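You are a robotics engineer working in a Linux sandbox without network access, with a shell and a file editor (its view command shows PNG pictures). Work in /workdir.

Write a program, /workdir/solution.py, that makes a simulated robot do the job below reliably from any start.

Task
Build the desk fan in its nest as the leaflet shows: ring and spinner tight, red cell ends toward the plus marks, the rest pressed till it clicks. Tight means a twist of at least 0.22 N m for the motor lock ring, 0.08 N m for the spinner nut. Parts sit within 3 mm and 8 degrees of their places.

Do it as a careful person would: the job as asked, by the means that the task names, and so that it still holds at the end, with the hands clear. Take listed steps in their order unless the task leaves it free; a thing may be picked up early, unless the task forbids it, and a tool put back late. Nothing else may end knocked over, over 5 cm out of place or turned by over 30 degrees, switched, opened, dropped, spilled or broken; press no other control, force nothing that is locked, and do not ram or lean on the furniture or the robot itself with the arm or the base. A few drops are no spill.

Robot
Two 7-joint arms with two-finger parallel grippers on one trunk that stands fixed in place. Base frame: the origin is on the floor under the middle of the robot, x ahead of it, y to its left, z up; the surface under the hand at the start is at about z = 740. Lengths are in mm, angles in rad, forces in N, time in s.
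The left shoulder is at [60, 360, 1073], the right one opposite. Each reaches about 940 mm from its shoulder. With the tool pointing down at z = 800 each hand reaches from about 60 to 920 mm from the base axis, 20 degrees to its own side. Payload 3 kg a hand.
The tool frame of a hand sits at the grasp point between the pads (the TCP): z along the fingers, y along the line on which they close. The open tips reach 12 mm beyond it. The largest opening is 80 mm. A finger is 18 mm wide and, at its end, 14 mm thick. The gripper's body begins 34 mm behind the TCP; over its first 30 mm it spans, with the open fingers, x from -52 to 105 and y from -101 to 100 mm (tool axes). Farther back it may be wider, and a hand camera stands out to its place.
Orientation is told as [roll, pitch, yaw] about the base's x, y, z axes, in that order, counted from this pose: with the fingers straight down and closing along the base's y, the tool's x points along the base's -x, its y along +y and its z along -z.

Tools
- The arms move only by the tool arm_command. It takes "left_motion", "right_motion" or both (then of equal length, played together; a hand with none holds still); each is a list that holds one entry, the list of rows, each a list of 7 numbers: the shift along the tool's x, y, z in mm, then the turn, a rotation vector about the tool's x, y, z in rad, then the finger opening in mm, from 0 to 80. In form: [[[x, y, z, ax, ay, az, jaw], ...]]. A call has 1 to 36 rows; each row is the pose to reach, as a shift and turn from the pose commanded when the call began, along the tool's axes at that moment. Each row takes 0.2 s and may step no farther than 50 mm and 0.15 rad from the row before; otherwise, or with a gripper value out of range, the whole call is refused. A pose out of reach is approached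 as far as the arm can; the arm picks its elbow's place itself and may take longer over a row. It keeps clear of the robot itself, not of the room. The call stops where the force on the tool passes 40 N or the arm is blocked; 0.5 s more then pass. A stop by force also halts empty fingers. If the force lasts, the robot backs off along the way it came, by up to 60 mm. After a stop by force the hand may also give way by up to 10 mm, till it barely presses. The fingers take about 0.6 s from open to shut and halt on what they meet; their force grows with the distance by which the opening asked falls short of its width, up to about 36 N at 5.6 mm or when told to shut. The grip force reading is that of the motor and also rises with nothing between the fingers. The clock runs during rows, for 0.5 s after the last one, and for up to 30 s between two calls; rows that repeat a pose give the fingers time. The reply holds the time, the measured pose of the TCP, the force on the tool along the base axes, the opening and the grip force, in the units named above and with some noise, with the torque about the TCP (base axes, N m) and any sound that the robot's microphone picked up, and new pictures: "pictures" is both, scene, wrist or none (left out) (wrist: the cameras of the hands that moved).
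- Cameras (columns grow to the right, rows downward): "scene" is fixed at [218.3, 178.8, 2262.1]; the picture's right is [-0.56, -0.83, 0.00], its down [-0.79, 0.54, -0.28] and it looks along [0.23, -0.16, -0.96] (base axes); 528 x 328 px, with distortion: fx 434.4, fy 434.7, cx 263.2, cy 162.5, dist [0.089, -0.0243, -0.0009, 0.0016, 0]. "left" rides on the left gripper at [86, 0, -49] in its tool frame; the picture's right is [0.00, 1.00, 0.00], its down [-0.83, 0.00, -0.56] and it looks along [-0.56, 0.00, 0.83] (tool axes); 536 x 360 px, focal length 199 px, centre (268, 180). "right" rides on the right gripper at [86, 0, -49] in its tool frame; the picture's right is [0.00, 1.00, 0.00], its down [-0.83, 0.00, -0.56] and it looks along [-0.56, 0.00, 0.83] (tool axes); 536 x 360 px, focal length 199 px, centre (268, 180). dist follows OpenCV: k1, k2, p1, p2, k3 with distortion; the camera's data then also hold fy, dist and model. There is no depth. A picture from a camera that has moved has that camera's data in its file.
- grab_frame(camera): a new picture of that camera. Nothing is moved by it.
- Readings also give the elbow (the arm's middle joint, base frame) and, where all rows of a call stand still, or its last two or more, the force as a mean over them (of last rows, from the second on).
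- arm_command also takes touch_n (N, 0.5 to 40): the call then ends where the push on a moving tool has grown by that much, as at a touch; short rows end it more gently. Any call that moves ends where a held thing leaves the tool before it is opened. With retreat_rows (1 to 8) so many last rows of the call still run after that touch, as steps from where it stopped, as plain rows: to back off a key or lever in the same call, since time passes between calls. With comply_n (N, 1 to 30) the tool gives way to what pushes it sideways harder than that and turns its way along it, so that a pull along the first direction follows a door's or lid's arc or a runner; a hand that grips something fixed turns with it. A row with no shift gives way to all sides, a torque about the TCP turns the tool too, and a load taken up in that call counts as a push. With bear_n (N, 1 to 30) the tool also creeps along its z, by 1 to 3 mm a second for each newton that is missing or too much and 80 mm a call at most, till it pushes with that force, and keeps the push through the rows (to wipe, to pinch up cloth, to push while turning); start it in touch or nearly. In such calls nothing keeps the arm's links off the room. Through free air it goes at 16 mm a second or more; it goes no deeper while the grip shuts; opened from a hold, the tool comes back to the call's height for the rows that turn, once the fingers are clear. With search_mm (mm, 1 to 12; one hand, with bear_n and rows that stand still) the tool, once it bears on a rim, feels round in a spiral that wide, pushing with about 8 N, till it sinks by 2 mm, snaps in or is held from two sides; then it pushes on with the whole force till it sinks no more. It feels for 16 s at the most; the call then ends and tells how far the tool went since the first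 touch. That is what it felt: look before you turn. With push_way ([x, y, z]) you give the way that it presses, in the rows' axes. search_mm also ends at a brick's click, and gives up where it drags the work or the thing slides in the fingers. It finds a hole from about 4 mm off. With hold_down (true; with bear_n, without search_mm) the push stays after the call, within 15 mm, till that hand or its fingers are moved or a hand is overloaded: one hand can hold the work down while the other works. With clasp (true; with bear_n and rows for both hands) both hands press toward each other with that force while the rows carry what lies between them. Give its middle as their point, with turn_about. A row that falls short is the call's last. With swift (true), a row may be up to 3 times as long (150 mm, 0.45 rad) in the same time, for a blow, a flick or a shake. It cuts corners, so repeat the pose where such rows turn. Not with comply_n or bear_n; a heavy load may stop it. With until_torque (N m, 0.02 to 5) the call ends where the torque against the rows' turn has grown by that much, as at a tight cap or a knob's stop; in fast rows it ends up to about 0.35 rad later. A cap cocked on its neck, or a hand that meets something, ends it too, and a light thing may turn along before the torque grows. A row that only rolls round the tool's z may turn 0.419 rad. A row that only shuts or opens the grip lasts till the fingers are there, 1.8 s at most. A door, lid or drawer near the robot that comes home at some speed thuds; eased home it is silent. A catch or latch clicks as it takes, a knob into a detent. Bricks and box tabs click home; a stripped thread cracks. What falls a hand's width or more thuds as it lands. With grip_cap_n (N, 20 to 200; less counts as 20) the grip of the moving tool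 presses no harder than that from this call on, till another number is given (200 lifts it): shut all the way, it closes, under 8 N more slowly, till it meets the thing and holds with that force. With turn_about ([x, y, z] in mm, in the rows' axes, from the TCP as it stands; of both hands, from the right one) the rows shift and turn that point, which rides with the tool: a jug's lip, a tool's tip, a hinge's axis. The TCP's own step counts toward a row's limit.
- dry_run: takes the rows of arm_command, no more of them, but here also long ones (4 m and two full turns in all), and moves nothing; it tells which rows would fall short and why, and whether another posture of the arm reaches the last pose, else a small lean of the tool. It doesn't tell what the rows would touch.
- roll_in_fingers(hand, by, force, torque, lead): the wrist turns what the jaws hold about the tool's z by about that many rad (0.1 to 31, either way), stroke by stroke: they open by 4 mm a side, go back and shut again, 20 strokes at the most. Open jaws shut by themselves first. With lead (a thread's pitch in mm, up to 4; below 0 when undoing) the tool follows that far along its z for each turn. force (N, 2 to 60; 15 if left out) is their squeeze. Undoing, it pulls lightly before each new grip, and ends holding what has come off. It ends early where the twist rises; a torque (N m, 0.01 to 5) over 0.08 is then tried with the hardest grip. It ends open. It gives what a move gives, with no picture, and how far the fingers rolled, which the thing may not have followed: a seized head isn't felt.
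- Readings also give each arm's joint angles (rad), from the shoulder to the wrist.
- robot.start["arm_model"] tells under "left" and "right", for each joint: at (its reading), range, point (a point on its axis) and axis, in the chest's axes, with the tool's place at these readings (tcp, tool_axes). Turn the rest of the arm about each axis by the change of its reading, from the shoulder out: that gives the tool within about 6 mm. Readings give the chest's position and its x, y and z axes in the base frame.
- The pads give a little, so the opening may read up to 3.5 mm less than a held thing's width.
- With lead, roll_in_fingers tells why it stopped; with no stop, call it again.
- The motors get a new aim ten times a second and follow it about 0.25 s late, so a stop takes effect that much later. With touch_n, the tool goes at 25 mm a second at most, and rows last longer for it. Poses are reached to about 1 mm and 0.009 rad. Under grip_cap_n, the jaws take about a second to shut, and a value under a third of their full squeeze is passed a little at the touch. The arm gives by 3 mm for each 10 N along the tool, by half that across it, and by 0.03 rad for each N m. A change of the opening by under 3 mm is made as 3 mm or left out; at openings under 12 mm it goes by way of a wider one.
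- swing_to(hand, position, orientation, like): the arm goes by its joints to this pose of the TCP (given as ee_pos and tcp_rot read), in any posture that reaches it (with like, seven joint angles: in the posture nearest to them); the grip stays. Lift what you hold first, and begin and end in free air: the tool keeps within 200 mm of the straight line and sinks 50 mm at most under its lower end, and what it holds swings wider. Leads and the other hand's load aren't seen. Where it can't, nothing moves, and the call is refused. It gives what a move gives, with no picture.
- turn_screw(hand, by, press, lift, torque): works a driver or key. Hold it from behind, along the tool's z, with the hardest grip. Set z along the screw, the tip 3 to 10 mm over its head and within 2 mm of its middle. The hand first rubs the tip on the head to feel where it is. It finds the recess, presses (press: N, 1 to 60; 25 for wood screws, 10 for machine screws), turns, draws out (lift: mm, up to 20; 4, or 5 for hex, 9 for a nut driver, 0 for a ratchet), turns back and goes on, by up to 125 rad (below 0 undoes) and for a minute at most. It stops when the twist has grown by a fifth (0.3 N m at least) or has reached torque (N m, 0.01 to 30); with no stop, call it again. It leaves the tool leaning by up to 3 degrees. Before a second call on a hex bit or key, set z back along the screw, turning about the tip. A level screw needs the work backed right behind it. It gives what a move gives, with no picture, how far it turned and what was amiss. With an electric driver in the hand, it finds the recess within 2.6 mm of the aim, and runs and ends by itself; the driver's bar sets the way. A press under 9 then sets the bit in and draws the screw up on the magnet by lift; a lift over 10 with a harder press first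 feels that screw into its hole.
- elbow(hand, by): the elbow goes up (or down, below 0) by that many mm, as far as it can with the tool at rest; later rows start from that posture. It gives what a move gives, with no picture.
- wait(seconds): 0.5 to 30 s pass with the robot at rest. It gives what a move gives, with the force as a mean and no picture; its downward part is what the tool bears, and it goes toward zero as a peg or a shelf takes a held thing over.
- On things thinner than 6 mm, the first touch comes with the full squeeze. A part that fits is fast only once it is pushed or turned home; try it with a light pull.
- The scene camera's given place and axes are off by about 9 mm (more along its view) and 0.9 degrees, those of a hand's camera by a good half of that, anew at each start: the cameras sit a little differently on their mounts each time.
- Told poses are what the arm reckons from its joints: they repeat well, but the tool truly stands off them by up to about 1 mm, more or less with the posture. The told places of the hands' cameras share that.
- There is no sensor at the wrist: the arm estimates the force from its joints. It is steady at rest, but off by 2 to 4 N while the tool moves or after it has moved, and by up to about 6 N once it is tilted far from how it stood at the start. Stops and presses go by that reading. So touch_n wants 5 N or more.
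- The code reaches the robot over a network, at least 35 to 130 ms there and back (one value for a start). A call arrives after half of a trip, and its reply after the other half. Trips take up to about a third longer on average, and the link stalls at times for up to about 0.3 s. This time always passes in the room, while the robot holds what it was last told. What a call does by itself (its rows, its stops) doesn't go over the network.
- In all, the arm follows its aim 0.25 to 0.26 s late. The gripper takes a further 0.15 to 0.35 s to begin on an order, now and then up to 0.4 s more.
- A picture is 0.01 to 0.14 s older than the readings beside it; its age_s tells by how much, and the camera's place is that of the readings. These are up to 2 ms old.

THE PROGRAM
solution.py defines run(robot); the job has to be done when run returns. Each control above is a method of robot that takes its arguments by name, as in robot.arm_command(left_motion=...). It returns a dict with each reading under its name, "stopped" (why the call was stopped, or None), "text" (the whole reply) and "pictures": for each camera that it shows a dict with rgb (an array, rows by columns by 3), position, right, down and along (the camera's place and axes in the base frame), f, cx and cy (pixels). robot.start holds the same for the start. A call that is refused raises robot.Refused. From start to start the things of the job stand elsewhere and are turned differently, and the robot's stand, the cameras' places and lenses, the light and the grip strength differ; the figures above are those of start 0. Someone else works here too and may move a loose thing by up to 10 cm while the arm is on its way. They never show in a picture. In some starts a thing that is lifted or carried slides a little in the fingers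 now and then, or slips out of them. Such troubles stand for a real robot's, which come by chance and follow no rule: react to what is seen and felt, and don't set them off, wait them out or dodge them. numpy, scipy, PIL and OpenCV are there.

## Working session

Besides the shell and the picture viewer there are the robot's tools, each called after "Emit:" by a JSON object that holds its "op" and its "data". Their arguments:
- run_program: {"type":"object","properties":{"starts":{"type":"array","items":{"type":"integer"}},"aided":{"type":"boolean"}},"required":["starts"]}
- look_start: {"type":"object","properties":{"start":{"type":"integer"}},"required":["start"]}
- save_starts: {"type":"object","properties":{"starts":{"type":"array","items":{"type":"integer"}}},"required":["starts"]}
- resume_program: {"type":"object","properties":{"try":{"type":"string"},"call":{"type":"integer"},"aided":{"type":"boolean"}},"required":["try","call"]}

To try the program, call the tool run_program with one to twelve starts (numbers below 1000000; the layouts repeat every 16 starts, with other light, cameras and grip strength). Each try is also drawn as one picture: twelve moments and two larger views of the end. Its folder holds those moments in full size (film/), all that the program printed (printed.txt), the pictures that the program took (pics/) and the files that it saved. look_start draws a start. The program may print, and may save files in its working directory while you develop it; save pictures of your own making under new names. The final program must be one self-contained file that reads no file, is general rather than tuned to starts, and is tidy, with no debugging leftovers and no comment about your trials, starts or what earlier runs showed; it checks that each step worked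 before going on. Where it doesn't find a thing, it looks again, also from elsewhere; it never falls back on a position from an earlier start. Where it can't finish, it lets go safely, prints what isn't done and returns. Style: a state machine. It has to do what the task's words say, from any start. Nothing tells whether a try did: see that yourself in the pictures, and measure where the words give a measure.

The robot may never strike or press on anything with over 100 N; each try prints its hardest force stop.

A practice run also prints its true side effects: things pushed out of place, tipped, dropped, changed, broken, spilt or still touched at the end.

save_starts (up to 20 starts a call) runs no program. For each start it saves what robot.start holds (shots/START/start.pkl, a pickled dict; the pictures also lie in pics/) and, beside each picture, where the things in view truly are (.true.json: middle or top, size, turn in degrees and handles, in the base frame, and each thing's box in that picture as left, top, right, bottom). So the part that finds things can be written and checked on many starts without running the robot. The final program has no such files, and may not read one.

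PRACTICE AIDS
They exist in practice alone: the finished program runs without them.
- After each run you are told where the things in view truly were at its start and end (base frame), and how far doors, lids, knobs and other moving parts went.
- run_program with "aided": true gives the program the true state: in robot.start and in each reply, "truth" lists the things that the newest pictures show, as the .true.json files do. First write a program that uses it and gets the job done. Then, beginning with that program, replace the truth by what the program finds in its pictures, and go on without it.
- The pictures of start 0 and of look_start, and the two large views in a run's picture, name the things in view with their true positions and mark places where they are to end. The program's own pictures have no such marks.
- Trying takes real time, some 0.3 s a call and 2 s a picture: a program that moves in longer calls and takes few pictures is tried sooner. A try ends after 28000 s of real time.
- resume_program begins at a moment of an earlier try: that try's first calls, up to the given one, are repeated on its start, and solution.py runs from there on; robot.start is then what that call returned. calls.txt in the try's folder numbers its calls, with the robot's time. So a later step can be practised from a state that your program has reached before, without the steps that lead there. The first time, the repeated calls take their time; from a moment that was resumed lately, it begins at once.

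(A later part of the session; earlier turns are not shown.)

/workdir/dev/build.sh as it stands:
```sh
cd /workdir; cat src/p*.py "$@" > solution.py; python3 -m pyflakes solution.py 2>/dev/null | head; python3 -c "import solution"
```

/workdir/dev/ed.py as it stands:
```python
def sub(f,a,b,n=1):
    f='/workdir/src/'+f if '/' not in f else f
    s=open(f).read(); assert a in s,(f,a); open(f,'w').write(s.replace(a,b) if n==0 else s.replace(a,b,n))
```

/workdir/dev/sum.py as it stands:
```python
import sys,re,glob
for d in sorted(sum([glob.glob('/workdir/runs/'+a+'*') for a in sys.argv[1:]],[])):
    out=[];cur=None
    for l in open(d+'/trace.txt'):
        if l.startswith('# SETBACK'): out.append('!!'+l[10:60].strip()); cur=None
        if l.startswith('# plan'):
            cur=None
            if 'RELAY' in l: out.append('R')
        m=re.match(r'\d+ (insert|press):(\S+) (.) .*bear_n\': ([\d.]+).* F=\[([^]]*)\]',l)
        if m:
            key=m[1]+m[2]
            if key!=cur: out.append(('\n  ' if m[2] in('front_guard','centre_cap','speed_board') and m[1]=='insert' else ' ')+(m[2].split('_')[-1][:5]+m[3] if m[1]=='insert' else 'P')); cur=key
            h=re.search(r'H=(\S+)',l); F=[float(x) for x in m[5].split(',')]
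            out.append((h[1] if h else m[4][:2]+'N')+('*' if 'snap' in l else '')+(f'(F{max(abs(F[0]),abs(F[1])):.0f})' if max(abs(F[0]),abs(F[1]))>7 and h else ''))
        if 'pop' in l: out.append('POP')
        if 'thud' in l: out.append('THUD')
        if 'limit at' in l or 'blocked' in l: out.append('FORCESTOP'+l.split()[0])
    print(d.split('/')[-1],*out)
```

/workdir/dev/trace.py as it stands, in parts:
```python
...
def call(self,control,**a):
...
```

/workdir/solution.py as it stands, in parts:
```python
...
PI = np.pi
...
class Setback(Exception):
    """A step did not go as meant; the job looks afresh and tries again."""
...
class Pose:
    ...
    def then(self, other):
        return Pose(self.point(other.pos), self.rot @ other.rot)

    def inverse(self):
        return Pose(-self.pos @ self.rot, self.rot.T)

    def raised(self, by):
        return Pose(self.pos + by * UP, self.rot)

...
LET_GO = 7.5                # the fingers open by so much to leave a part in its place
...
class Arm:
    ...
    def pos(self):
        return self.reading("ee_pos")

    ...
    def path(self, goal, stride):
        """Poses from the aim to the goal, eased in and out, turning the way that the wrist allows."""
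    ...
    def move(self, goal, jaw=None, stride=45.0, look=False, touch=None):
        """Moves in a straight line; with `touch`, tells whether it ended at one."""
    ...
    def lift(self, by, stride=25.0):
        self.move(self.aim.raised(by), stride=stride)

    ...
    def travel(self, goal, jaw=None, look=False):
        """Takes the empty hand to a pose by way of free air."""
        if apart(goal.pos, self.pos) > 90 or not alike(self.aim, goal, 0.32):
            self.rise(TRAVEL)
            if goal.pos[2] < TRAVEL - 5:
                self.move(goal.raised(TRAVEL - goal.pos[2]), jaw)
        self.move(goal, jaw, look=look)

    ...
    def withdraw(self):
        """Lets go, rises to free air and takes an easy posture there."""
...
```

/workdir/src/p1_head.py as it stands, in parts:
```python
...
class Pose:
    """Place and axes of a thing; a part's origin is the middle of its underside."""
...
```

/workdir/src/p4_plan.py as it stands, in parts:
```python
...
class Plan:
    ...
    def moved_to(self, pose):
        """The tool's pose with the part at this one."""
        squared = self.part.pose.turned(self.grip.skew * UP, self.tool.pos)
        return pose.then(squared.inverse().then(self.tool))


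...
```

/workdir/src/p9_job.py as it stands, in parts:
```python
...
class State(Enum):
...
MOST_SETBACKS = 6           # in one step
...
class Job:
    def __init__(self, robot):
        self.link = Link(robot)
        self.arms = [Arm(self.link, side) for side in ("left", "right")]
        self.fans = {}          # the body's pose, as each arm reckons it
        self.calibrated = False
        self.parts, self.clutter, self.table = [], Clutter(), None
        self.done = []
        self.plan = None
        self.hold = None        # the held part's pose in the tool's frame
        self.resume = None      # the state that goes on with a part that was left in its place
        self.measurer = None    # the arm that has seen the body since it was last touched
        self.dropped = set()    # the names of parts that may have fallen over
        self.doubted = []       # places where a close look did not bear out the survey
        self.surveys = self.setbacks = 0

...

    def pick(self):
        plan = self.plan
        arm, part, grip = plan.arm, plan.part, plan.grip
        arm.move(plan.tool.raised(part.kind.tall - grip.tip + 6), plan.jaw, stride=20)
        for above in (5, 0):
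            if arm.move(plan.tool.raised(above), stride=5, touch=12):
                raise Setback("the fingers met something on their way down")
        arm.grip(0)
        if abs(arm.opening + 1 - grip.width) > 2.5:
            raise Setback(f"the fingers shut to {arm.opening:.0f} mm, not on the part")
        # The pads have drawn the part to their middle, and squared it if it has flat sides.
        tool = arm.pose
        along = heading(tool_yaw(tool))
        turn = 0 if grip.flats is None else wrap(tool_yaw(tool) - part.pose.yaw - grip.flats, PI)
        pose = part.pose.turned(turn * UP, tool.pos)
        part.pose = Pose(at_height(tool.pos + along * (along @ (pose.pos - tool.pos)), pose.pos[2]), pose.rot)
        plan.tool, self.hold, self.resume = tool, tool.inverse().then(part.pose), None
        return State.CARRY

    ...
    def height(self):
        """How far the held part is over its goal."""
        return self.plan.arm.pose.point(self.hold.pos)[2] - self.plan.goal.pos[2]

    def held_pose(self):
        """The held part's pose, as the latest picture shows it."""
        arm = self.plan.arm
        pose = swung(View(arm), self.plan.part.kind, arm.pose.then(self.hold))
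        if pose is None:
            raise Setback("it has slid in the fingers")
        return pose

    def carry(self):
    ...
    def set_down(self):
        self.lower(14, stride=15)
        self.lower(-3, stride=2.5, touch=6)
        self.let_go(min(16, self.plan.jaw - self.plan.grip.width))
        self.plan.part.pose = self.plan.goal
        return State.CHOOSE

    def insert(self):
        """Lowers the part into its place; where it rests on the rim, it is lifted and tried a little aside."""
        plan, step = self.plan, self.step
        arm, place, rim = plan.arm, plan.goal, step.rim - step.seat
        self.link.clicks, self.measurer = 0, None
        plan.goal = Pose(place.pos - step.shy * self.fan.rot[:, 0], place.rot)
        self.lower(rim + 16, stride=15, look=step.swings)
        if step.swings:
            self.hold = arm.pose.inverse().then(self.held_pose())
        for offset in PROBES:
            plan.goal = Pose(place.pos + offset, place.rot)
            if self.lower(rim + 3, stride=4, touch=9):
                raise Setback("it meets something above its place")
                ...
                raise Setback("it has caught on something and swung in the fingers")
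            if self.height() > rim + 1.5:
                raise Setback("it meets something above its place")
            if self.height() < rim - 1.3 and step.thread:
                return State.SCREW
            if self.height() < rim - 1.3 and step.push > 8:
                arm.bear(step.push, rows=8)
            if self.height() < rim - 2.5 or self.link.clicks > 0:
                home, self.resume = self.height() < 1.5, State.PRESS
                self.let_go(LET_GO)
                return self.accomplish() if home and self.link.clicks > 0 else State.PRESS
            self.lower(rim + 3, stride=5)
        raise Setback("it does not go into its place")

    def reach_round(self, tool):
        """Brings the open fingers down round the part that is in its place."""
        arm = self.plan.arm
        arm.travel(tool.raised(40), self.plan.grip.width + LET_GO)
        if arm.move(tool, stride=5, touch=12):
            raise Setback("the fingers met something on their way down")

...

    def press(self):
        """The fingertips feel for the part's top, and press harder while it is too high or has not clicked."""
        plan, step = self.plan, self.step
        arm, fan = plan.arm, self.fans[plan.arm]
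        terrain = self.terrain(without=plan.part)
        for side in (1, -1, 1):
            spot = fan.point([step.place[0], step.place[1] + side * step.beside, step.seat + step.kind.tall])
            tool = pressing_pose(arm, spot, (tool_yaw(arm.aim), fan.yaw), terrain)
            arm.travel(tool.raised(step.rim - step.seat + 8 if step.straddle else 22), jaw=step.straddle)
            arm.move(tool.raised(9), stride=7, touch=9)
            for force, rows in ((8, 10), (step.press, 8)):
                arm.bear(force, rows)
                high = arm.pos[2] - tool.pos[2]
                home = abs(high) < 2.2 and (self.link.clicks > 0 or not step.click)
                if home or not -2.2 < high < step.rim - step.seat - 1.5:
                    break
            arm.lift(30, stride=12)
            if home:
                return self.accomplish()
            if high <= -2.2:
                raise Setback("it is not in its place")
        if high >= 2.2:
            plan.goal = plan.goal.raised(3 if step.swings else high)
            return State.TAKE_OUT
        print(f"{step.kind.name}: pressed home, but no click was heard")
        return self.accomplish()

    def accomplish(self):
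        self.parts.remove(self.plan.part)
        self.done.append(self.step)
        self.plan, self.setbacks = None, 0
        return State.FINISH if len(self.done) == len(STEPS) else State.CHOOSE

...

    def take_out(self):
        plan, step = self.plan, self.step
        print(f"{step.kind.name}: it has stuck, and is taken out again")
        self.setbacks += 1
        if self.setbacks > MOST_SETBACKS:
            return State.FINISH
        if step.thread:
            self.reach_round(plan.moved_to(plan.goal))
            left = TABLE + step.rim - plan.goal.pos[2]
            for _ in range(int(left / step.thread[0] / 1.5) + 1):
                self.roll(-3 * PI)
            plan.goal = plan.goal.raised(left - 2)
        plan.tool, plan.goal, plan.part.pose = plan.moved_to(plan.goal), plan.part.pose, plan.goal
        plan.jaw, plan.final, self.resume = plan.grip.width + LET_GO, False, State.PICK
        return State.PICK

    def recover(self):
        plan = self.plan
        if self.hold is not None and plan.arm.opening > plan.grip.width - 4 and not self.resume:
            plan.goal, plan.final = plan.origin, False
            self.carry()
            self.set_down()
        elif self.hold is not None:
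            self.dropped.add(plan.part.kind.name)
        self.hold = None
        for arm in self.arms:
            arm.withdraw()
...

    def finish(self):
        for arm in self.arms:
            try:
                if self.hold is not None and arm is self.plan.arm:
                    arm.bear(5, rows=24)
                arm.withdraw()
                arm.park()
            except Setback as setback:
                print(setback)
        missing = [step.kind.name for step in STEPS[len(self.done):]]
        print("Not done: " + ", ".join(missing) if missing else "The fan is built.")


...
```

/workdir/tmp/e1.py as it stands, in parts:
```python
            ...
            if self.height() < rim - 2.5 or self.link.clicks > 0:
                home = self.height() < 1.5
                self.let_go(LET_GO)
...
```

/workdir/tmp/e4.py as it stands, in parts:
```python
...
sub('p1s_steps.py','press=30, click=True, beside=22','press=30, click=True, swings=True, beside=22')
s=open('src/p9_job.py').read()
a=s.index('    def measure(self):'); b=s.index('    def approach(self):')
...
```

```bash
cd /workdir && python3 - <<'E'
import sys; sys.path.insert(0,'dev')
from ed import sub
J='src/p9_job.py'
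sub(J,'''        self.measurer = None ''','''        self.high = 0.0         # how far over its seat that part was last felt
        self.measurer = None ''')
s=open(J).read()
a=s.index('    def pick(self):'); b=s.index('        # The pads have drawn')
s=s[:a]+'''    def descend(self, tool):
        """Brings the open fingers down round the part."""
        for above in (5, 0):
            if self.plan.arm.move(tool.raised(above), stride=5, touch=12):
                raise Setback("the fingers met something on their way down")

    def grasp(self):
        arm = self.plan.arm
        arm.grip(0)
        if abs(arm.opening + 1 - self.plan.grip.width) > 2.5:
            raise Setback(f"the fingers shut to {arm.opening:.0f} mm, not on the part")

    def pick(self):
        plan = self.plan
        arm, part, grip = plan.arm, plan.part, plan.grip
        arm.move(plan.tool.raised(part.kind.tall - grip.tip + 6), plan.jaw, stride=20)
        self.descend(plan.tool)
        self.grasp()
'''+s[b:]
s=s.replace("plan.tool, self.hold, self.resume = tool, tool.inverse().then(part.pose), None","plan.tool, self.hold = tool, tool.inverse().then(part.pose)")
s=s.replace('''        arm = self.plan.arm
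        arm.grip(self.plan.grip.width + wider)
        self.hold = None
''','''        arm, self.hold = self.plan.arm, None
        arm.grip(self.plan.grip.width + wider)
''')
s=s.replace("home, self.resume = self.height() < 1.5, State.PRESS","home = self.height() < 1.5")
s=s.replace("self.link.clicks, self.measurer = 0, None","self.link.clicks, self.measurer, self.resume = 0, None, State.PRESS")
a=s.index('    def reach_round(self, tool):'); b=s.index('    def press(self):')
s=s[:a]+'''    def reach_round(self):
        """Brings the open fingers back to the part that was left in its place."""
        plan = self.plan
        tool = plan.moved_to(plan.goal).raised(self.high)
        plan.arm.travel(tool.raised(40), plan.grip.width + LET_GO)
        self.descend(tool)

    def roll(self, by, **options):
        """Turns the part on its thread, and tells whether that ended before the whole angle."""
        plan = self.plan
        arm, centre = plan.arm, plan.moved_to(plan.goal)
        lead, _, squeeze = self.step.thread
        arm.move(centre.raised(arm.pos[2] - centre.pos[2]))
        stopped = arm.call("roll_in_fingers", hand=arm.side, by=by, force=squeeze, lead=lead * np.sign(by), **options)
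        arm.jaw = 0 if stopped and by < 0 else plan.grip.width + 13
        if stopped and by > 0 and "twist" not in stopped:
            raise Setback(stopped)
        return bool(stopped)

    def screw(self):
        """The part counts as tight when the twist has been reached twice."""
        step, stops = self.step, 0
        if self.hold is None:
            self.reach_round()
        self.hold, self.resume, self.high = None, State.SCREW, (step.rim - step.seat) / 2
        for _ in range(10):
            stops += self.roll(3 * PI, torque=step.thread[1])
            if stops == 2:
                break
        self.plan.arm.lift(30, stride=12)
        return State.PRESS if stops == 2 else State.TAKE_OUT

'''+s[b:]
s=s.replace('''            if high <= -2.2:
                raise Setback("it is not in its place")
        if high >= 2.2:
            plan.goal = plan.goal.raised(3 if step.swings else high)
''','''            if high <= -2.2:
                self.resume = None
                raise Setback("it is not in its place")
        if high >= 2.2:
            self.high = 3 if step.swings else high
''')
s=s.replace("self.plan, self.setbacks = None, 0","self.plan, self.resume, self.setbacks = None, None, 0")
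a=s.index('    def take_out(self):'); b=s.index('    def finish(self):')
s=s[:a]+'''    def take_out(self):
        plan = self.plan
        self.reach_round()
        if self.step.thread and not any(self.roll(-3 * PI) for _ in range(8)):
            raise Setback("it does not come off its thread")
        self.grasp()
        self.hold = plan.tool.inverse().then(plan.part.pose)
        raise Setback("it has stuck, and is taken out again")

    def recover(self):
        """What is still held goes back to where it was taken, and both arms go to free air."""
        plan = self.plan
        if self.hold is not None and plan.arm.opening > plan.grip.width - 4:
            plan.goal, plan.final, self.resume = plan.part.pose, False, None
            self.carry()
            self.set_down()
        elif self.hold is not None:
            self.dropped.add(plan.part.kind.name)
        self.hold = None
        for arm in self.arms:
            arm.withdraw()
        if self.setbacks > MOST_SETBACKS:
            return State.FINISH
        return self.resume or (State.SURVEY if self.calibrated else State.LOCATE)

'''+s[b:]
open(J,'w').write(s)
E
sh dev/build.sh dev/trace.py; grep -n "lead=" solution.py
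```

```text
1486:        stopped = arm.call("roll_in_fingers", hand=arm.side, by=by, force=squeeze, lead=lead * np.sign(by), **options)
```

```bash
cd /workdir && python3 - <<'E'
import sys; sys.path.insert(0,'dev')
from ed import sub
J='src/p9_job.py'
sub(J,'''        arm, centre = plan.arm, plan.moved_to(plan.goal)
        lead, _, squeeze = self.step.thread
        arm.move(centre.raised(arm.pos[2] - centre.pos[2]))
        stopped = arm.call("roll_in_fingers", hand=arm.side, by=by, force=squeeze, lead=lead * np.sign(by), **options)
''','''        arm, (lead, _, squeeze) = plan.arm, self.step.thread
        if self.hold is None:
            arm.move(Pose(arm.pos, plan.moved_to(plan.goal).rot))
        self.hold = None
        stopped = arm.call("roll_in_fingers", hand=arm.side, by=by, force=squeeze, lead=lead if by > 0 else -lead,
                           **options)
''')
sub(J,"self.hold, self.resume, self.high = None, State.SCREW, (step.rim - step.seat) / 2","self.resume, self.high = State.SCREW, (step.rim - step.seat) / 2")
E
sh dev/build.sh dev/trace.py
```

```text
(no output)
```

Emit:
{"op": "run_program", "data": {"starts": [14,22,16,17,18,20,21,23], "aided": true}}

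```text
start 14: the program ran to its end; ended at 1014 s after 433 calls; force stops 0; side effects: none; picture: runs/018_start14/film.png
truly, at the start (base frame, mm): fan motor middle [724.0, -381.0, 769.0], turned 32.0 degrees; fan propeller middle [847.0, -213.0, 750.0], turned 84.0 degrees; front guard middle [731.0, 274.0, 763.0], turned -179.0 degrees; speed board middle [521.0, -292.0, 756.0], turned -118.0 degrees; motor lock ring middle [453.0, -64.0, 750.0], turned 118.0 degrees; spinner nut middle [595.0, -123.0, 747.0], turned 159.0 degrees; centre cap middle [553.0, 203.0, 745.0], turned 62.0 degrees; retaining cap middle [836.0, 5.0, 746.0], turned -174.0 degrees; retaining cap middle [547.0, 263.0, 746.0], turned 37.0 degrees; retaining cap middle [490.0, 2.0, 746.0], turned -17.0 degrees; retaining cap middle [459.0, 111.0, 746.0], turned 40.0 degrees; battery cell middle [511.0, -149.0, 749.0], turned -44.0 degrees; battery cell middle [801.0, -341.0, 749.0], turned -62.0 degrees; foot cover middle [596.0, 451.0, 750.0], turned -40.0 degrees; speed knob middle [492.0, 234.0, 748.0], turned -118.0 degrees; desk fan cell holder middle [615.0, -315.0, 745.0], turned -90.0 degrees
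truly, at the end (base frame, mm): fan propeller middle [684.0, 31.0, 788.0], turned 129.0 degrees; front guard middle [686.0, 29.0, 809.0], turned 180.0 degrees; motor lock ring middle [686.0, 29.0, 766.0], turned 98.0 degrees; spinner nut middle [686.0, 29.0, 806.0], turned 175.0 degrees; centre cap middle [686.0, 29.0, 832.0], turned 47.0 degrees; retaining cap middle [624.0, -32.0, 797.0], turned 7.0 degrees; retaining cap middle [747.0, -32.0, 797.0], turned -32.0 degrees; retaining cap middle [624.0, 91.0, 797.0], turned 37.0 degrees; foot cover middle [562.0, 29.0, 766.0], turned -90.0 degrees; speed knob middle [562.0, 29.0, 784.0], turned -134.0 degrees; desk fan cell holder middle [615.0, -315.0, 745.0], turned -90.0 degrees
The fan is built.
clock 1013.8 calls 433

start 22: the program ran to its end; ended at 1161 s after 482 calls; force stops 1, the hardest at 40 N; side effects: none; picture: runs/018_start22/film.png
truly, at the start (base frame, mm): fan motor middle [426.0, -73.0, 769.0], turned 150.0 degrees; fan propeller middle [619.0, -106.0, 750.0], turned -137.0 degrees; front guard middle [544.0, 352.0, 763.0], turned -85.0 degrees; speed board middle [367.0, -146.0, 756.0], turned -132.0 degrees; motor lock ring middle [567.0, -316.0, 750.0], turned 135.0 degrees; spinner nut middle [311.0, -141.0, 747.0], turned -85.0 degrees; centre cap middle [321.0, 345.0, 745.0], turned -113.0 degrees; retaining cap middle [342.0, -7.0, 746.0], turned -40.0 degrees; retaining cap middle [396.0, 390.0, 746.0], turned 142.0 degrees; retaining cap middle [659.0, 303.0, 746.0], turned 166.0 degrees; retaining cap middle [339.0, 297.0, 746.0], turned -56.0 degrees; battery cell middle [485.0, -109.0, 749.0], turned -77.0 degrees; battery cell middle [378.0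, -359.0, 749.0], turned 25.0 degrees; foot cover middle [460.0, 527.0, 750.0], turned -169.0 degrees; speed knob middle [417.0, 290.0, 748.0], turned 58.0 degrees; desk fan cell holder middle [465.0, -215.0, 745.0], turned -90.0 degrees
truly, at the end (base frame, mm): fan propeller middle [535.0, 127.0, 788.0], turned -123.0 degrees; front guard middle [536.0, 130.0, 809.0], turned -90.0 degrees; speed board middle [412.0, 131.0, 771.0], turned -91.0 degrees; retaining cap middle [473.0, 69.0, 797.0], turned 7.0 degrees; foot cover middle [411.0, 130.0, 766.0], turned 90.0 degrees
battery cell: it is not where it was seen
speed board: the left hand was stopped: stopped in row 3 (left hand): the force on the tool passed its limit at 40 N (the readings are from after the stop); the commanded pose is now the measured one
The fan is built.
clock 1160.8 calls 482

start 16: the program ran to its end; ended at 1057 s after 443 calls; force stops 0; side effects: none; picture: runs/018_start16/film.png
truly, at the start (base frame, mm): fan motor middle [481.0, -200.0, 769.0], turned -37.0 degrees; fan propeller middle [781.0, -308.0, 750.0], turned -28.0 degrees; front guard middle [743.0, 258.0, 763.0], turned -1.0 degrees; speed board middle [515.0, -441.0, 756.0], turned -13.0 degrees; motor lock ring middle [473.0, 69.0, 750.0], turned 131.0 degrees; spinner nut middle [549.0, -358.0, 747.0], turned 152.0 degrees; centre cap middle [477.0, 180.0, 745.0], turned -65.0 degrees; retaining cap middle [511.0, -25.0, 746.0], turned -92.0 degrees; retaining cap middle [586.0, 197.0, 746.0], turned 98.0 degrees; retaining cap middle [637.0, -156.0, 746.0], turned -41.0 degrees; retaining cap middle [569.0, 269.0, 746.0], turned -85.0 degrees; battery cell middle [685.0,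 -174.0, 749.0], turned -89.0 degrees; battery cell middle [452.0, -63.0, 749.0], turned -47.0 degrees; foot cover middle [628.0, 484.0, 750.0], turned -102.0 degrees; speed knob middle [625.0, 307.0, 748.0], turned -134.0 degrees; desk fan body middle [648.0, 30.0, 773.0], turned -90.0 degrees
truly, at the end (base frame, mm): fan propeller middle [689.0, 30.0, 788.0], turned 1.0 degrees; front guard middle [686.0, 30.0, 809.0], turned 0.0 degrees; motor lock ring middle [686.0, 30.0, 766.0], turned 66.0 degrees; spinner nut middle [686.0, 30.0, 806.0], turned 179.0 degrees; retaining cap middle [747.0, 91.0, 797.0], turned 99.0 degrees; retaining cap middle [747.0, -32.0, 797.0], turned -40.0 degrees; retaining cap middle [624.0, -32.0, 797.0], turned -116.0 degrees; foot cover middle [562.0, 30.0, 766.0], turned -90.0 degrees; speed knob middle [562.0, 29.0, 784.0], turned -164.0 degrees; desk fan cell holder middle [615.0, -315.0, 745.0], turned -90.0 degrees
The fan is built.
clock 1057.2 calls 443

start 17: the program ran to its end; ended at 1043 s after 443 calls; force stops 0; side effects: none; picture: runs/018_start17/film.png
truly, at the start (base frame, mm): fan motor middle [772.0, 66.0, 769.0], turned -24.0 degrees; fan propeller middle [690.0, -89.0, 750.0], turned -167.0 degrees; front guard middle [715.0, 393.0, 763.0], turned 18.0 degrees; speed board middle [465.0, -181.0, 756.0], turned -74.0 degrees; motor lock ring middle [811.0, -125.0, 750.0], turned -109.0 degrees; spinner nut middle [518.0, -119.0, 747.0], turned -62.0 degrees; centre cap middle [543.0, 615.0, 745.0], turned -66.0 degrees; retaining cap middle [568.0, 463.0, 746.0], turned 109.0 degrees; retaining cap middle [421.0, 207.0, 746.0], turned -1.0 degrees; retaining cap middle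 [495.0, 424.0, 746.0], turned -135.0 degrees; retaining cap middle [421.0, 13.0, 746.0], turned 161.0 degrees; battery cell middle [652.0, -275.0, 749.0], turned -104.0 degrees; battery cell middle [525.0, -26.0, 749.0], turned -19.0 degrees; foot cover middle [477.0, 527.0, 750.0], turned -174.0 degrees; speed knob middle [409.0, 373.0, 748.0], turned 116.0 degrees; desk fan cell holder middle [565.0, -215.0, 745.0], turned -90.0 degrees
truly, at the end (base frame, mm): fan propeller middle [633.0, 128.0, 788.0], turned -151.0 degrees; front guard middle [636.0, 130.0, 809.0], turned 0.0 degrees; centre cap middle [636.0, 130.0, 832.0], turned -111.0 degrees; retaining cap middle [574.0, 68.0, 797.0], turned 64.0 degrees; retaining cap middle [697.0, 191.0, 797.0], turned 14.0 degrees; retaining cap middle [574.0, 191.0, 797.0], turned -165.0 degrees; foot cover middle [511.0, 129.0, 766.0], turned 90.0 degrees; speed knob middle [512.0, 129.0, 784.0], turned 87.0 degrees
The fan is built.
clock 1042.9 calls 443

start 18: the program ran to its end; ended at 1179 s after 502 calls; force stops 1, the hardest at 40 N; side effects: none; picture: runs/018_start18/film.png
truly, at the start (base frame, mm): fan motor middle [493.0, -249.0, 769.0], turned -58.0 degrees; fan propeller middle [731.0, -146.0, 750.0], turned -19.0 degrees; front guard middle [638.0, 311.0, 763.0], turned -83.0 degrees; speed board middle [759.0, -305.0, 756.0], turned -28.0 degrees; motor lock ring middle [498.0, -128.0, 750.0], turned 37.0 degrees; spinner nut middle [420.0, -102.0, 747.0], turned 152.0 degrees; centre cap middle [418.0, 392.0, 745.0], turned 155.0 degrees; retaining cap middle [457.0, 317.0, 746.0], turned 174.0 degrees; retaining cap middle [748.0, 294.0, 746.0], turned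 164.0 degrees; retaining cap middle [619.0, -89.0, 746.0], turned 26.0 degrees; retaining cap middle [518.0, 231.0, 746.0], turned -104.0 degrees; battery cell middle [483.0, -394.0, 749.0], turned -30.0 degrees; battery cell middle [439.0, -299.0, 749.0], turned -82.0 degrees; foot cover middle [632.0, 519.0, 750.0], turned -111.0 degrees; speed knob middle [512.0, 284.0, 748.0], turned -72.0 degrees; desk fan body middle [598.0, 80.0, 773.0], turned -90.0 degrees
truly, at the end (base frame, mm): fan propeller middle [638.0, 79.0, 788.0], turned -4.0 degrees; front guard middle [636.0, 79.0, 809.0], turned -90.0 degrees; motor lock ring middle [636.0, 80.0, 766.0], turned 34.0 degrees; centre cap middle [636.0, 79.0, 832.0], turned 110.0 degrees; retaining cap middle [574.0, 18.0, 797.0], turned 144.0 degrees; retaining cap middle [697.0, 141.0, 797.0], turned 165.0 degrees; retaining cap middle [697.0, 18.0, 797.0], turned 27.0 degrees; retaining cap middle [574.0, 141.0, 797.0], turned -104.0 degrees; foot cover middle [512.0, 79.0, 766.0], turned -90.0 degrees; speed knob middle [512.0, 79.0, 784.0], turned -85.0 degrees
battery cell: the part slipped out of the fingers
speed board: it meets something above its place
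The fan is built.
clock 1178.9 calls 502

start 20: the program ran to its end; ended at 1031 s after 442 calls; force stops 0; side effects: none; picture: runs/018_start20/film.png
truly, at the start (base frame, mm): fan motor middle [465.0, -244.0, 769.0], turned 104.0 degrees; fan propeller middle [655.0, -250.0, 750.0], turned -90.0 degrees; front guard middle [566.0, 212.0, 763.0], turned -82.0 degrees; speed board middle [778.0, -325.0, 756.0], turned 37.0 degrees; motor lock ring middle [592.0, -461.0, 750.0], turned -83.0 degrees; spinner nut middle [378.0, -336.0, 747.0], turned 53.0 degrees; centre cap middle [439.0, 225.0, 745.0], turned -46.0 degrees; retaining cap middle [350.0, 38.0, 746.0], turned 111.0 degrees; retaining cap middle [389.0, -167.0, 746.0], turned -139.0 degrees; retaining cap middle [357.0, 92.0, 746.0], turned 72.0 degrees; retaining cap middle [685.0, 326.0, 746.0], turned 17.0 degrees; battery cell middle [746.0, -164.0, 749.0], turned -97.0 degrees; battery cell middle [426.0, -464.0, 749.0], turned -115.0 degrees; foot cover middle [505.0, 411.0, 750.0], turned 155.0 degrees; speed knob middle [352.0, 149.0, 748.0], turned 42.0 degrees; desk fan cell holder middle [515.0, -365.0, 745.0], turned -90.0 degrees
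truly, at the end (base frame, mm): fan propeller middle [587.0, -23.0, 788.0], turned -75.0 degrees; front guard middle [586.0, -21.0, 809.0], turned -90.0 degrees; speed board middle [462.0, -21.0, 771.0], turned 90.0 degrees; motor lock ring middle [586.0, -21.0, 766.0], turned -56.0 degrees; retaining cap middle [647.0, -82.0, 797.0], turned -124.0 degrees; retaining cap middle [524.0, -82.0, 797.0], turned 72.0 degrees; foot cover middle [462.0, -21.0, 766.0], turned 90.0 degrees; desk fan cell holder middle [515.0, -365.0, 745.0], turned -90.0 degrees
The fan is built.
clock 1030.9 calls 442

start 21: the program ran to its end; ended at 1090 s after 464 calls; force stops 0; side effects: none; picture: runs/018_start21/film.png
truly, at the start (base frame, mm): fan motor middle [515.0, 29.0, 769.0], turned -4.0 degrees; fan propeller middle [801.0, -154.0, 750.0], turned 125.0 degrees; front guard middle [836.0, 306.0, 763.0], turned -85.0 degrees; speed board middle [820.0, -291.0, 756.0], turned 60.0 degrees; motor lock ring middle [673.0, -139.0, 750.0], turned -178.0 degrees; spinner nut middle [544.0, -278.0, 747.0], turned 86.0 degrees; centre cap middle [683.0, 542.0, 745.0], turned 8.0 degrees; retaining cap middle [639.0, 229.0, 746.0], turned -26.0 degrees; retaining cap middle [604.0, 390.0, 746.0], turned 151.0 degrees; retaining cap middle [542.0, 370.0, 746.0], turned 46.0 degrees; retaining cap middle [507.0, 235.0, 746.0], turned 8.0 degrees; battery cell middle [545.0, -201.0, 749.0], turned -72.0 degrees; battery cell middle [745.0, -396.0, 749.0], turned 112.0 degrees; foot cover middle [687.0, 446.0, 750.0], turned 3.0 degrees; speed knob middle [681.0, 327.0, 748.0], turned -133.0 degrees; desk fan cell holder middle [665.0, -265.0, 745.0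], turned -90.0 degrees
truly, at the end (base frame, mm): fan propeller middle [733.0, 81.0, 788.0], turned 139.0 degrees; front guard middle [736.0, 79.0, 809.0], turned -90.0 degrees; motor lock ring middle [735.0, 80.0, 766.0], turned -178.0 degrees; centre cap middle [736.0, 79.0, 832.0], turned -38.0 degrees; retaining cap middle [797.0, 141.0, 797.0], turned -56.0 degrees; retaining cap middle [674.0, 141.0, 797.0], turned -179.0 degrees; retaining cap middle [673.0, 18.0, 797.0], turned 15.0 degrees; retaining cap middle [796.0, 18.0, 797.0], turned -38.0 degrees; foot cover middle [611.0, 80.0, 766.0], turned -90.0 degrees; speed knob middle [612.0, 80.0, 784.0], turned -163.0 degrees
The fan is built.
clock 1090.3 calls 464

start 23: the program ran to its end; ended at 1112 s after 482 calls; force stops 0; side effects: none; picture: runs/018_start23/film.png
truly, at the start (base frame, mm): fan motor middle [462.0, 121.0, 769.0], turned 121.0 degrees; fan propeller middle [702.0, -30.0, 750.0], turned -75.0 degrees; front guard middle [785.0, 408.0, 763.0], turned -67.0 degrees; speed board middle [748.0, -153.0, 756.0], turned -75.0 degrees; motor lock ring middle [867.0, -183.0, 750.0], turned -15.0 degrees; spinner nut middle [730.0, -227.0, 747.0], turned -99.0 degrees; centre cap middle [592.0, 432.0, 745.0], turned 73.0 degrees; retaining cap middle [498.0, 375.0, 746.0], turned 96.0 degrees; retaining cap middle [483.0, 205.0, 746.0], turned -133.0 degrees; retaining cap middle [512.0, 519.0, 746.0], turned -153.0 degrees; retaining cap middle [485.0, 475.0, 746.0], turned 79.0 degrees; battery cell middle [829.0, 61.0, 749.0], turned 32.0 degrees; battery cell middle [504.0, -66.0, 749.0], turned 54.0 degrees; foot cover middle [596.0, 593.0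, 750.0], turned -71.0 degrees; speed knob middle [733.0, 560.0, 748.0], turned -134.0 degrees; desk fan cell holder middle [615.0, -165.0, 745.0], turned -90.0 degrees
truly, at the end (base frame, mm): fan propeller middle [687.0, 176.0, 788.0], turned -61.0 degrees; front guard middle [685.0, 179.0, 809.0], turned -90.0 degrees; motor lock ring middle [685.0, 179.0, 766.0], turned 18.0 degrees; centre cap middle [685.0, 179.0, 832.0], turned 41.0 degrees; retaining cap middle [747.0, 240.0, 797.0], turned -118.0 degrees; retaining cap middle [623.0, 118.0, 797.0], turned 162.0 degrees; retaining cap middle [624.0, 241.0, 797.0], turned 51.0 degrees; foot cover middle [561.0, 180.0, 766.0], turned -90.0 degrees; speed knob middle [562.0, 179.0, 784.0], turned -164.0 degrees
The fan is built.
clock 1111.8 calls 482
```

```bash
cd /workdir; for s in 22 18; do echo "== $s"; grep -B7 -A6 "passed its limit" runs/018_start$s/trace.txt | cut -c1-250; done; echo; grep -B6 -A3 "left the tool" runs/018_start18/trace.txt | cut -c1-330;  grep -B4 -A1 "not where it was seen" runs/018_start22/trace.txt | cut -c1-200
```

```text
== 22
364 press:battery_cell l t=943.4 n=2  p=[412.1, 189.5, 802.5] r=[0.0, 0.0, -0.005] F=[-0.8, 1.2, 0.1] Tz=0.07 w=0.0 q3=0.302 
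365 press:battery_cell l t=944.5 n=2 {'touch_n': 9} p=[411.9, 190.1, 789.2] r=[-0.002, 0.0, -0.005] F=[-1.1, 0.9, 0.7] Tz=0.12 w=0.0 q3=0.251 
366 press:battery_cell l t=947.1 n=10 {'bear_n': 8} p=[413.2, 190.2, 785.2] r=[-0.002, -0.003, -0.003] F=[0.0, 1.4, 7.6] Tz=0.12 w=0.0 q3=0.229 
367 press:battery_cell l t=949.3 n=8 {'bear_n': 22} p=[413.7, 190.2, 780.5] r=[-0.002, -0.007, -0.005] F=[-2.8, 4.4, 22.9] Tz=0.11 w=0.0 q3=0.199 heard: snap
368 press:battery_cell l t=950.9 n=5  p=[411.9, 190.2, 801.9] r=[-0.002, 0.0, -0.005] F=[-1.9, 1.6, -1.0] Tz=0.0 w=0.0 q3=0.302 
369 press:battery_cell l t=951.8 n=1  p=[413.4, 190.3, 810.5] r=[0.002, -0.009, -0.005] F=[-1.1, 0.4, -0.9] Tz=-0.01 w=0.0 q3=0.319 
# plan left final [ 367. -145.  767.] 6 22.0 yaw -0.74 pitch 0.00 -> [411. 131. 755.] yaw -0.00 cost 0.3 cpu 0.1
370 measure:speed_board l t=953.1 n=3 {'pictures': 'wrist'} p=[470.6, 136.5, 824.6] r=[0.003, 0.007, -0.004] F=[-0.7, 0.2, -0.2] Tz=0.12 w=63.2 q3=0.337 stopped in row 3 (left hand): the force on the tool passed its limit at 40 N (the readings are fr
# SETBACK measure the left hand was stopped: stopped in row 3 (left hand): the force on the tool passed its limit at 40 N (the readings are from after the stop); the commanded pose is now the measured one
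371 recover:speed_board l t=954.7 n=3  p=[470.4, 136.6, 824.5] r=[0.003, 0.007, -0.004] F=[-0.4, 0.7, -1.2] Tz=0.07 w=70.2 q3=0.337 
372 recover:speed_board l t=955.7 n=2  p=[469.8, 136.8, 857.7] r=[0.003, 0.007, -0.004] F=[-0.4, 0.5, -0.6] Tz=-0.05 w=70.2 q3=0.384 
373 recover:speed_board l t=956.7 n=2  p=[470.2, 136.4, 929.7] r=[0.002, 0.007, -0.004] F=[-0.5, 0.2, -0.6] Tz=0.19 w=70.2 q3=0.422 
374 recover:speed_board l t=959.9 n=12  p=[398.8, 560.1, 1049.4] r=[-0.002, -0.007, -0.002] F=[-0.1, 0.3, 0.2] Tz=0.09 w=80.1 q3=-0.218 
375 recover:speed_board l t=961.0 n=0  p=[400.0, 560.2, 1050.9] r=[-0.002, -0.005, -0.002] F=[-0.5, 0.5, 0.8] Tz=-0.02 w=80.1 q3=-0.379 
376 survey:speed_board l t=964.0 n=12 {'pictures': 'wrist'} p=[341.2, 190.2, 1028.9] r=[0.002, 0.307, 0.005] F=[0.1, 2.1, -0.3] Tz=0.04 w=80.1 q3=0.188 
== 18
471 insert:foot_cover l t=1127.8 n=5  p=[508.7, 13.7, 810.3] r=[-0.002, 0.138, -1.578] F=[0.7, -0.5, 0.0] Tz=0.01 w=55.2 q3=0.195 
# press at [509.  103.1 788. ] yaw -0.00 pitch 0.00
472 press:foot_cover l t=1128.8 n=2  p=[508.2, 13.9, 890.0] r=[0.0, 0.136, -1.578] F=[1.0, 0.8, -0.3] Tz=-0.19 w=55.2 q3=0.246 
473 press:foot_cover l t=1132.4 n=15  p=[509.6, 102.7, 890.3] r=[0.002, -0.002, 0.0] F=[1.9, 0.5, 0.7] Tz=-0.12 w=0.0 q3=0.052 
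474 press:foot_cover l t=1133.4 n=2  p=[509.0, 103.2, 810.6] r=[0.003, 0.0, -0.004] F=[1.3, -0.5, 0.4] Tz=-0.15 w=0.0 q3=0.044 
475 press:foot_cover l t=1134.5 n=2 {'touch_n': 9} p=[508.8, 103.4, 796.7] r=[0.003, 0.0, -0.004] F=[1.4, 0.3, 0.0] Tz=0.01 w=0.0 q3=0.04 
476 press:foot_cover l t=1137.1 n=10 {'bear_n': 8} p=[509.5, 102.9, 788.8] r=[0.002, -0.001, -0.004] F=[-1.4, 3.1, 7.7] Tz=-0.18 w=0.0 q3=0.038 
477 press:foot_cover l t=1138.2 n=8 {'bear_n': 30} p=[510.5, 102.5, 787.8] r=[0.002, -0.004, -0.004] F=[0.4, 1.1, 4.5] Tz=-0.3 w=2.5 q3=0.038 heard: snap | stopped in row 3 (left hand): the force on the tool passed its limit at 40 N (the readings are
478 press:foot_cover l t=1139.8 n=5  p=[510.3, 102.8, 817.1] r=[0.0, -0.005, -0.004] F=[0.6, 0.4, -0.1] Tz=0.04 w=0.0 q3=0.044 
# plan left final [511. 284. 756.] 24 40.0 yaw -0.00 pitch 0.00 -> [509.  81. 777.] yaw -0.26 cost 0.4 cpu 0.3
479 measure:speed_knob l t=1141.9 n=3 {'pictures': 'wrist'} p=[552.9, 70.0, 824.7] r=[0.003, 0.0, -0.264] F=[1.0, 0.6, 0.0] Tz=-0.14 w=79.7 q3=0.094 
# fan left [634.73  79.55] -0.0012 goal [510.73  79.69]
480 approach:speed_knob l t=1143.0 n=2  p=[552.5, 70.0, 890.1] r=[0.003, 0.0, -0.264] F=[1.4, 0.2, -0.2] Tz=-0.29 w=79.7 q3=0.112 
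481 approach:speed_knob l t=1145.1 n=7  p=[570.5, 284.6, 889.4] r=[-0.007, 0.0, 0.0] F=[0.4, 0.6, 0.3] Tz=-0.09 w=79.7 q3=-0.03 

326 approach:battery_cell r t=853.7 n=3 {'pictures': 'wrist'} p=[432.7, -362.1, 799.7] r=[0.0, 0.0, 2.606] F=[-0.3, -0.6, -1.4] Tz=0.16 w=79.4 q3=-0.01 
327 approach:battery_cell r t=854.9 n=3 {'pictures': 'wrist'} p=[484.6, -393.3, 790.5] r=[0.0, -0.002, 2.606] F=[-0.8, 0.6, 0.6] Tz=0.13 w=79.4 q3=-0.051 
328 pick:battery_cell r t=856.5 n=1  p=[484.2, -392.4, 776.3] r=[-0.002, 0.002, 2.606] F=[1.4, 0.0, 0.0] Tz=0.14 w=33.5 q3=-0.04 
329 pick:battery_cell r t=858.1 n=5 {'touch_n': 12} p=[483.7, -392.6, 763.0] r=[-0.002, 0.0, 2.606] F=[0.7, 1.3, 0.5] Tz=0.19 w=33.5 q3=-0.03 
330 pick:battery_cell r t=859.1 n=2 {'touch_n': 12} p=[484.2, -392.6, 757.9] r=[-0.002, 0.0, 2.606] F=[1.2, 1.5, 0.1] Tz=0.18 w=33.5 q3=-0.026 
331 pick:battery_cell r t=860.7 n=3  p=[484.2, -392.6, 758.0] r=[-0.002, 0.002, 2.614] F=[0.6, 1.5, 0.6] Tz=0.14 w=16.7 q3=-0.026 
332 carry:battery_cell r t=862.5 n=6  p=[483.7, -392.4, 834.6] r=[-0.002, 0.002, 2.614] F=[-0.4, -0.7, -3.0] Tz=0.07 w=0.0 q3=-0.047 H=66.5 stopped in row 6 (right hand): the held thing left the tool; the commanded pose is now the measured one
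# SETBACK carry the part slipped out of the fingers
333 recover:battery_cell r t=864.1 n=3  p=[483.7, -392.4, 834.5] r=[-0.002, 0.0, 2.614] F=[-0.5, -0.6, -3.1] Tz=0.07 w=8.1 q3=-0.047 
334 recover:battery_cell r t=865.1 n=2  p=[483.7, -392.3, 862.4] r=[-0.002, 0.002, 2.614] F=[-0.7, 1.2, -0.3] Tz=0.16 w=8.1 q3=-0.051 
301 approach:battery_cell l t=815.2 n=1  p=[411.3, 110.9, 889.8] r=[0.002, -0.002, -1.574] F=[-1.2, 1.7, 0.3] Tz=-0.2 w=80.1 q3=0.288 
302 approach:battery_cell l t=817.6 n=9  p=[499.4, -167.7, 889.9] r=[-0.002, 0.0, -1.347] F=[-0.2, 1.6, -0.1] Tz=-0.09 w=80.1 q3=0.284 
303 approach:battery_cell l t=818.8 n=3 {'pictures': 'wrist'} p=[498.5, -166.9, 799.6] r=[-0.002, -0.002, -1.347] F=[-1.2, 0.3, -0.7] Tz=0.15 w=80.1 q3=0.248 
304 approach:battery_cell l t=820.0 n=3 {'pictures': 'wrist'} p=[485.4, -109.2, 790.3] r=[0.002, 0.002, -1.346] F=[-0.9, -0.1, -0.4] Tz=0.03 w=80.1 q3=0.243 
# SETBACK approach it is not where it was seen
305 recover:battery_cell l t=821.6 n=3  p=[485.5, -109.2, 790.3] r=[0.002, 0.003, -1.347] F=[-0.7, 0.0, -0.6] Tz=0.04 w=80.1 q3=0.243 
```

```bash
cd /workdir && python3 dev/sum.py 018 | cut -c1-400
```

```text
018_start14  motorr 0.0 -0.1  P 8N  ringr 3.7  P 8N  proper 0.0 -0.0  P 8N  nutr 5.6  P 8N 
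  guardl -0.1 -0.1  P 8N R  capl 0.1 -1.2*  capr 0.1 -1.3*  capl 0.6 -0.3*  capl 0.1 -0.8* 
  capr -0.5 -1.7*  cellr 5.6  P 8N 22N*  cellr 5.9  P 8N* 
  boardr 0.6 -0.2  P 8N  coverl 1.1  P 8N 30N*  knobl 1.5 -0.5*
018_start16  motorr 13.1 11.2 11.0(F8)  P 8N  ringl 4.0  P 8N  proper -0.2 -0.2(F7)  P 8N  nutr 5.8  P 8N 
  guardl -0.4 -0.4  P 8N  capl -0.9 -2.2*  capr -0.0 -1.2*  capl 0.4 -0.5*  capl -0.2 -1.2* 
  capl 0.4 -0.5*(F8)  celll 6.3  P 8N 22N*  cellr 5.6  P 8N* 
  boardr 5.3 5.3 5.2 5.1 -0.9 -0.9  P 8N  coverl 3.6  P 8N 30N*  knobl 0.3 0.0  P 8N 25N*
018_start17  motorl 0.1 0.1  P 8N  ringr 4.6  P 8N  proper 26.4 17.2  P 8N  nutr 6.2  P 8N 
  guardl 0.2 0.1  P 8N  capl 0.5 -0.8*  capl -1.5 -3.0*  capl -0.0 -1.0*  capl 0.0 -0.9* 
  capl 1.4 0.3* R  cellr 6.1  P 8N 22N*  cellr 6.4  P 8N 22N* 
  boardl -0.2 -0.2  P 8N  coverl 1.0  P 8N 30N*  knobl 7.6 -0.2  P 8N 25N*
018_start18  motorr -0.2 -0.2  P 8N  ringl 4.1  P 8N  proper -0.1 -0.1  P 8N  nutl 5.7  P 8N 
  guardl -0.5 -0.5  P 8N  capl 0.4 -0.9*  capl -0.6 -2.0*  capl 1.4 0.3*  capl -0.6* -0.6 
  capl 0.7 -0.3*  celll 5.4  P 8N* !!carry the part slipped out of the fingers  cellr 6.2  P 8N* 
  boardr 8.3 8.3 8.6 !!insert it meets something above its place 
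  boardr 7.4 7.5 7.2 2.1 1.6  P 8N  coverl 0.5  P 8N 30N* FORCESTOP477  knobl -0.0 -1.3*
018_start20  motorr -0.4 -0.4  P 8N  ringr 4.4  P 8N  proper 26.2 4.2  P 8N  nutl 5.6  P 8N 
  guardl 0.1 0.1  P 8N  capl -0.0 -0.9*  capl 0.1 -0.8*  capl -1.4* -1.4  capl 0.1 -1.0* 
  capl -0.9 -1.9* R  cellr 5.7  P 8N 22N*  cellr 5.4  P 8N 22N* 
  boardr 0.1 0.1  P 8N  coverl 0.7  P 8N 30N*  knobr 0.0 -1.1*
018_start21  motorl -0.3 -0.4  P 8N R  ringl 4.3  P 8N  proper 0.1 -0.0  P 8N R  nutl 6.3  P 8N 
  guardl -0.0 -0.0  P 8N  capl -0.6 -1.8*  capl -1.4 -2.9*  capl -0.9* -0.9  capl -0.4* -0.4 
  capl -0.3* -0.3  cellr 5.8  P 8N 22N*  cellr 5.8  P 8N 22N* 
  boardr 0.1 0.1  P 8N  coverl 1.2  P 8N 30N*  knobl 0.2 -0.3  P 8N 25N*
018_start22  motorl 0.1 0.1  P 8N  ringr 4.2  P 8N  propel -0.1 -0.1  P 8N  nutl 6.1  P 8N 
  guardl -0.2 -0.2  P 8N  capl 0.5 -0.5*  capl 1.0 -0.8*  capr 0.3 -0.7*  capl 0.5* 0.4 
  capr 0.9 0.0* !!approach it is not where it was seen  celll 4.7  P 8N 22N*  celll 5.6  P 8N 22N* FORCESTOP370 !!measure the left hand was stopped: stopped in row FORCESTOP# 
  boardl 5.7 -0.2  P 8N  coverl 1.0  P 8N 30N*  knobr 8.0 7.7 8.4 8.2 9.5 0.3 0.1  P 8N 25N*
018_start23  motorl 0.1 -0.0(F8)  P 8N R  ringl 4.2  P 8N  propel -0.3 -0.4  P 8N R  nutl 5.2  P 8N 
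  guardl -0.1 -0.3  P 8N  capl 0.6 -0.7*  capl 0.0 -1.0*  capl -0.6* -0.6  capl -0.7* -0.7 
  capl -1.3* -1.6  celll 5.6  P 8N* R  celll 5.2  P 8N* 
  boardr -0.5 -0.5  P 8N  coverl 0.6  P 8N 30N*  knobl 8.1 7.8 8.3 7.9 0.5 -0.9*
```

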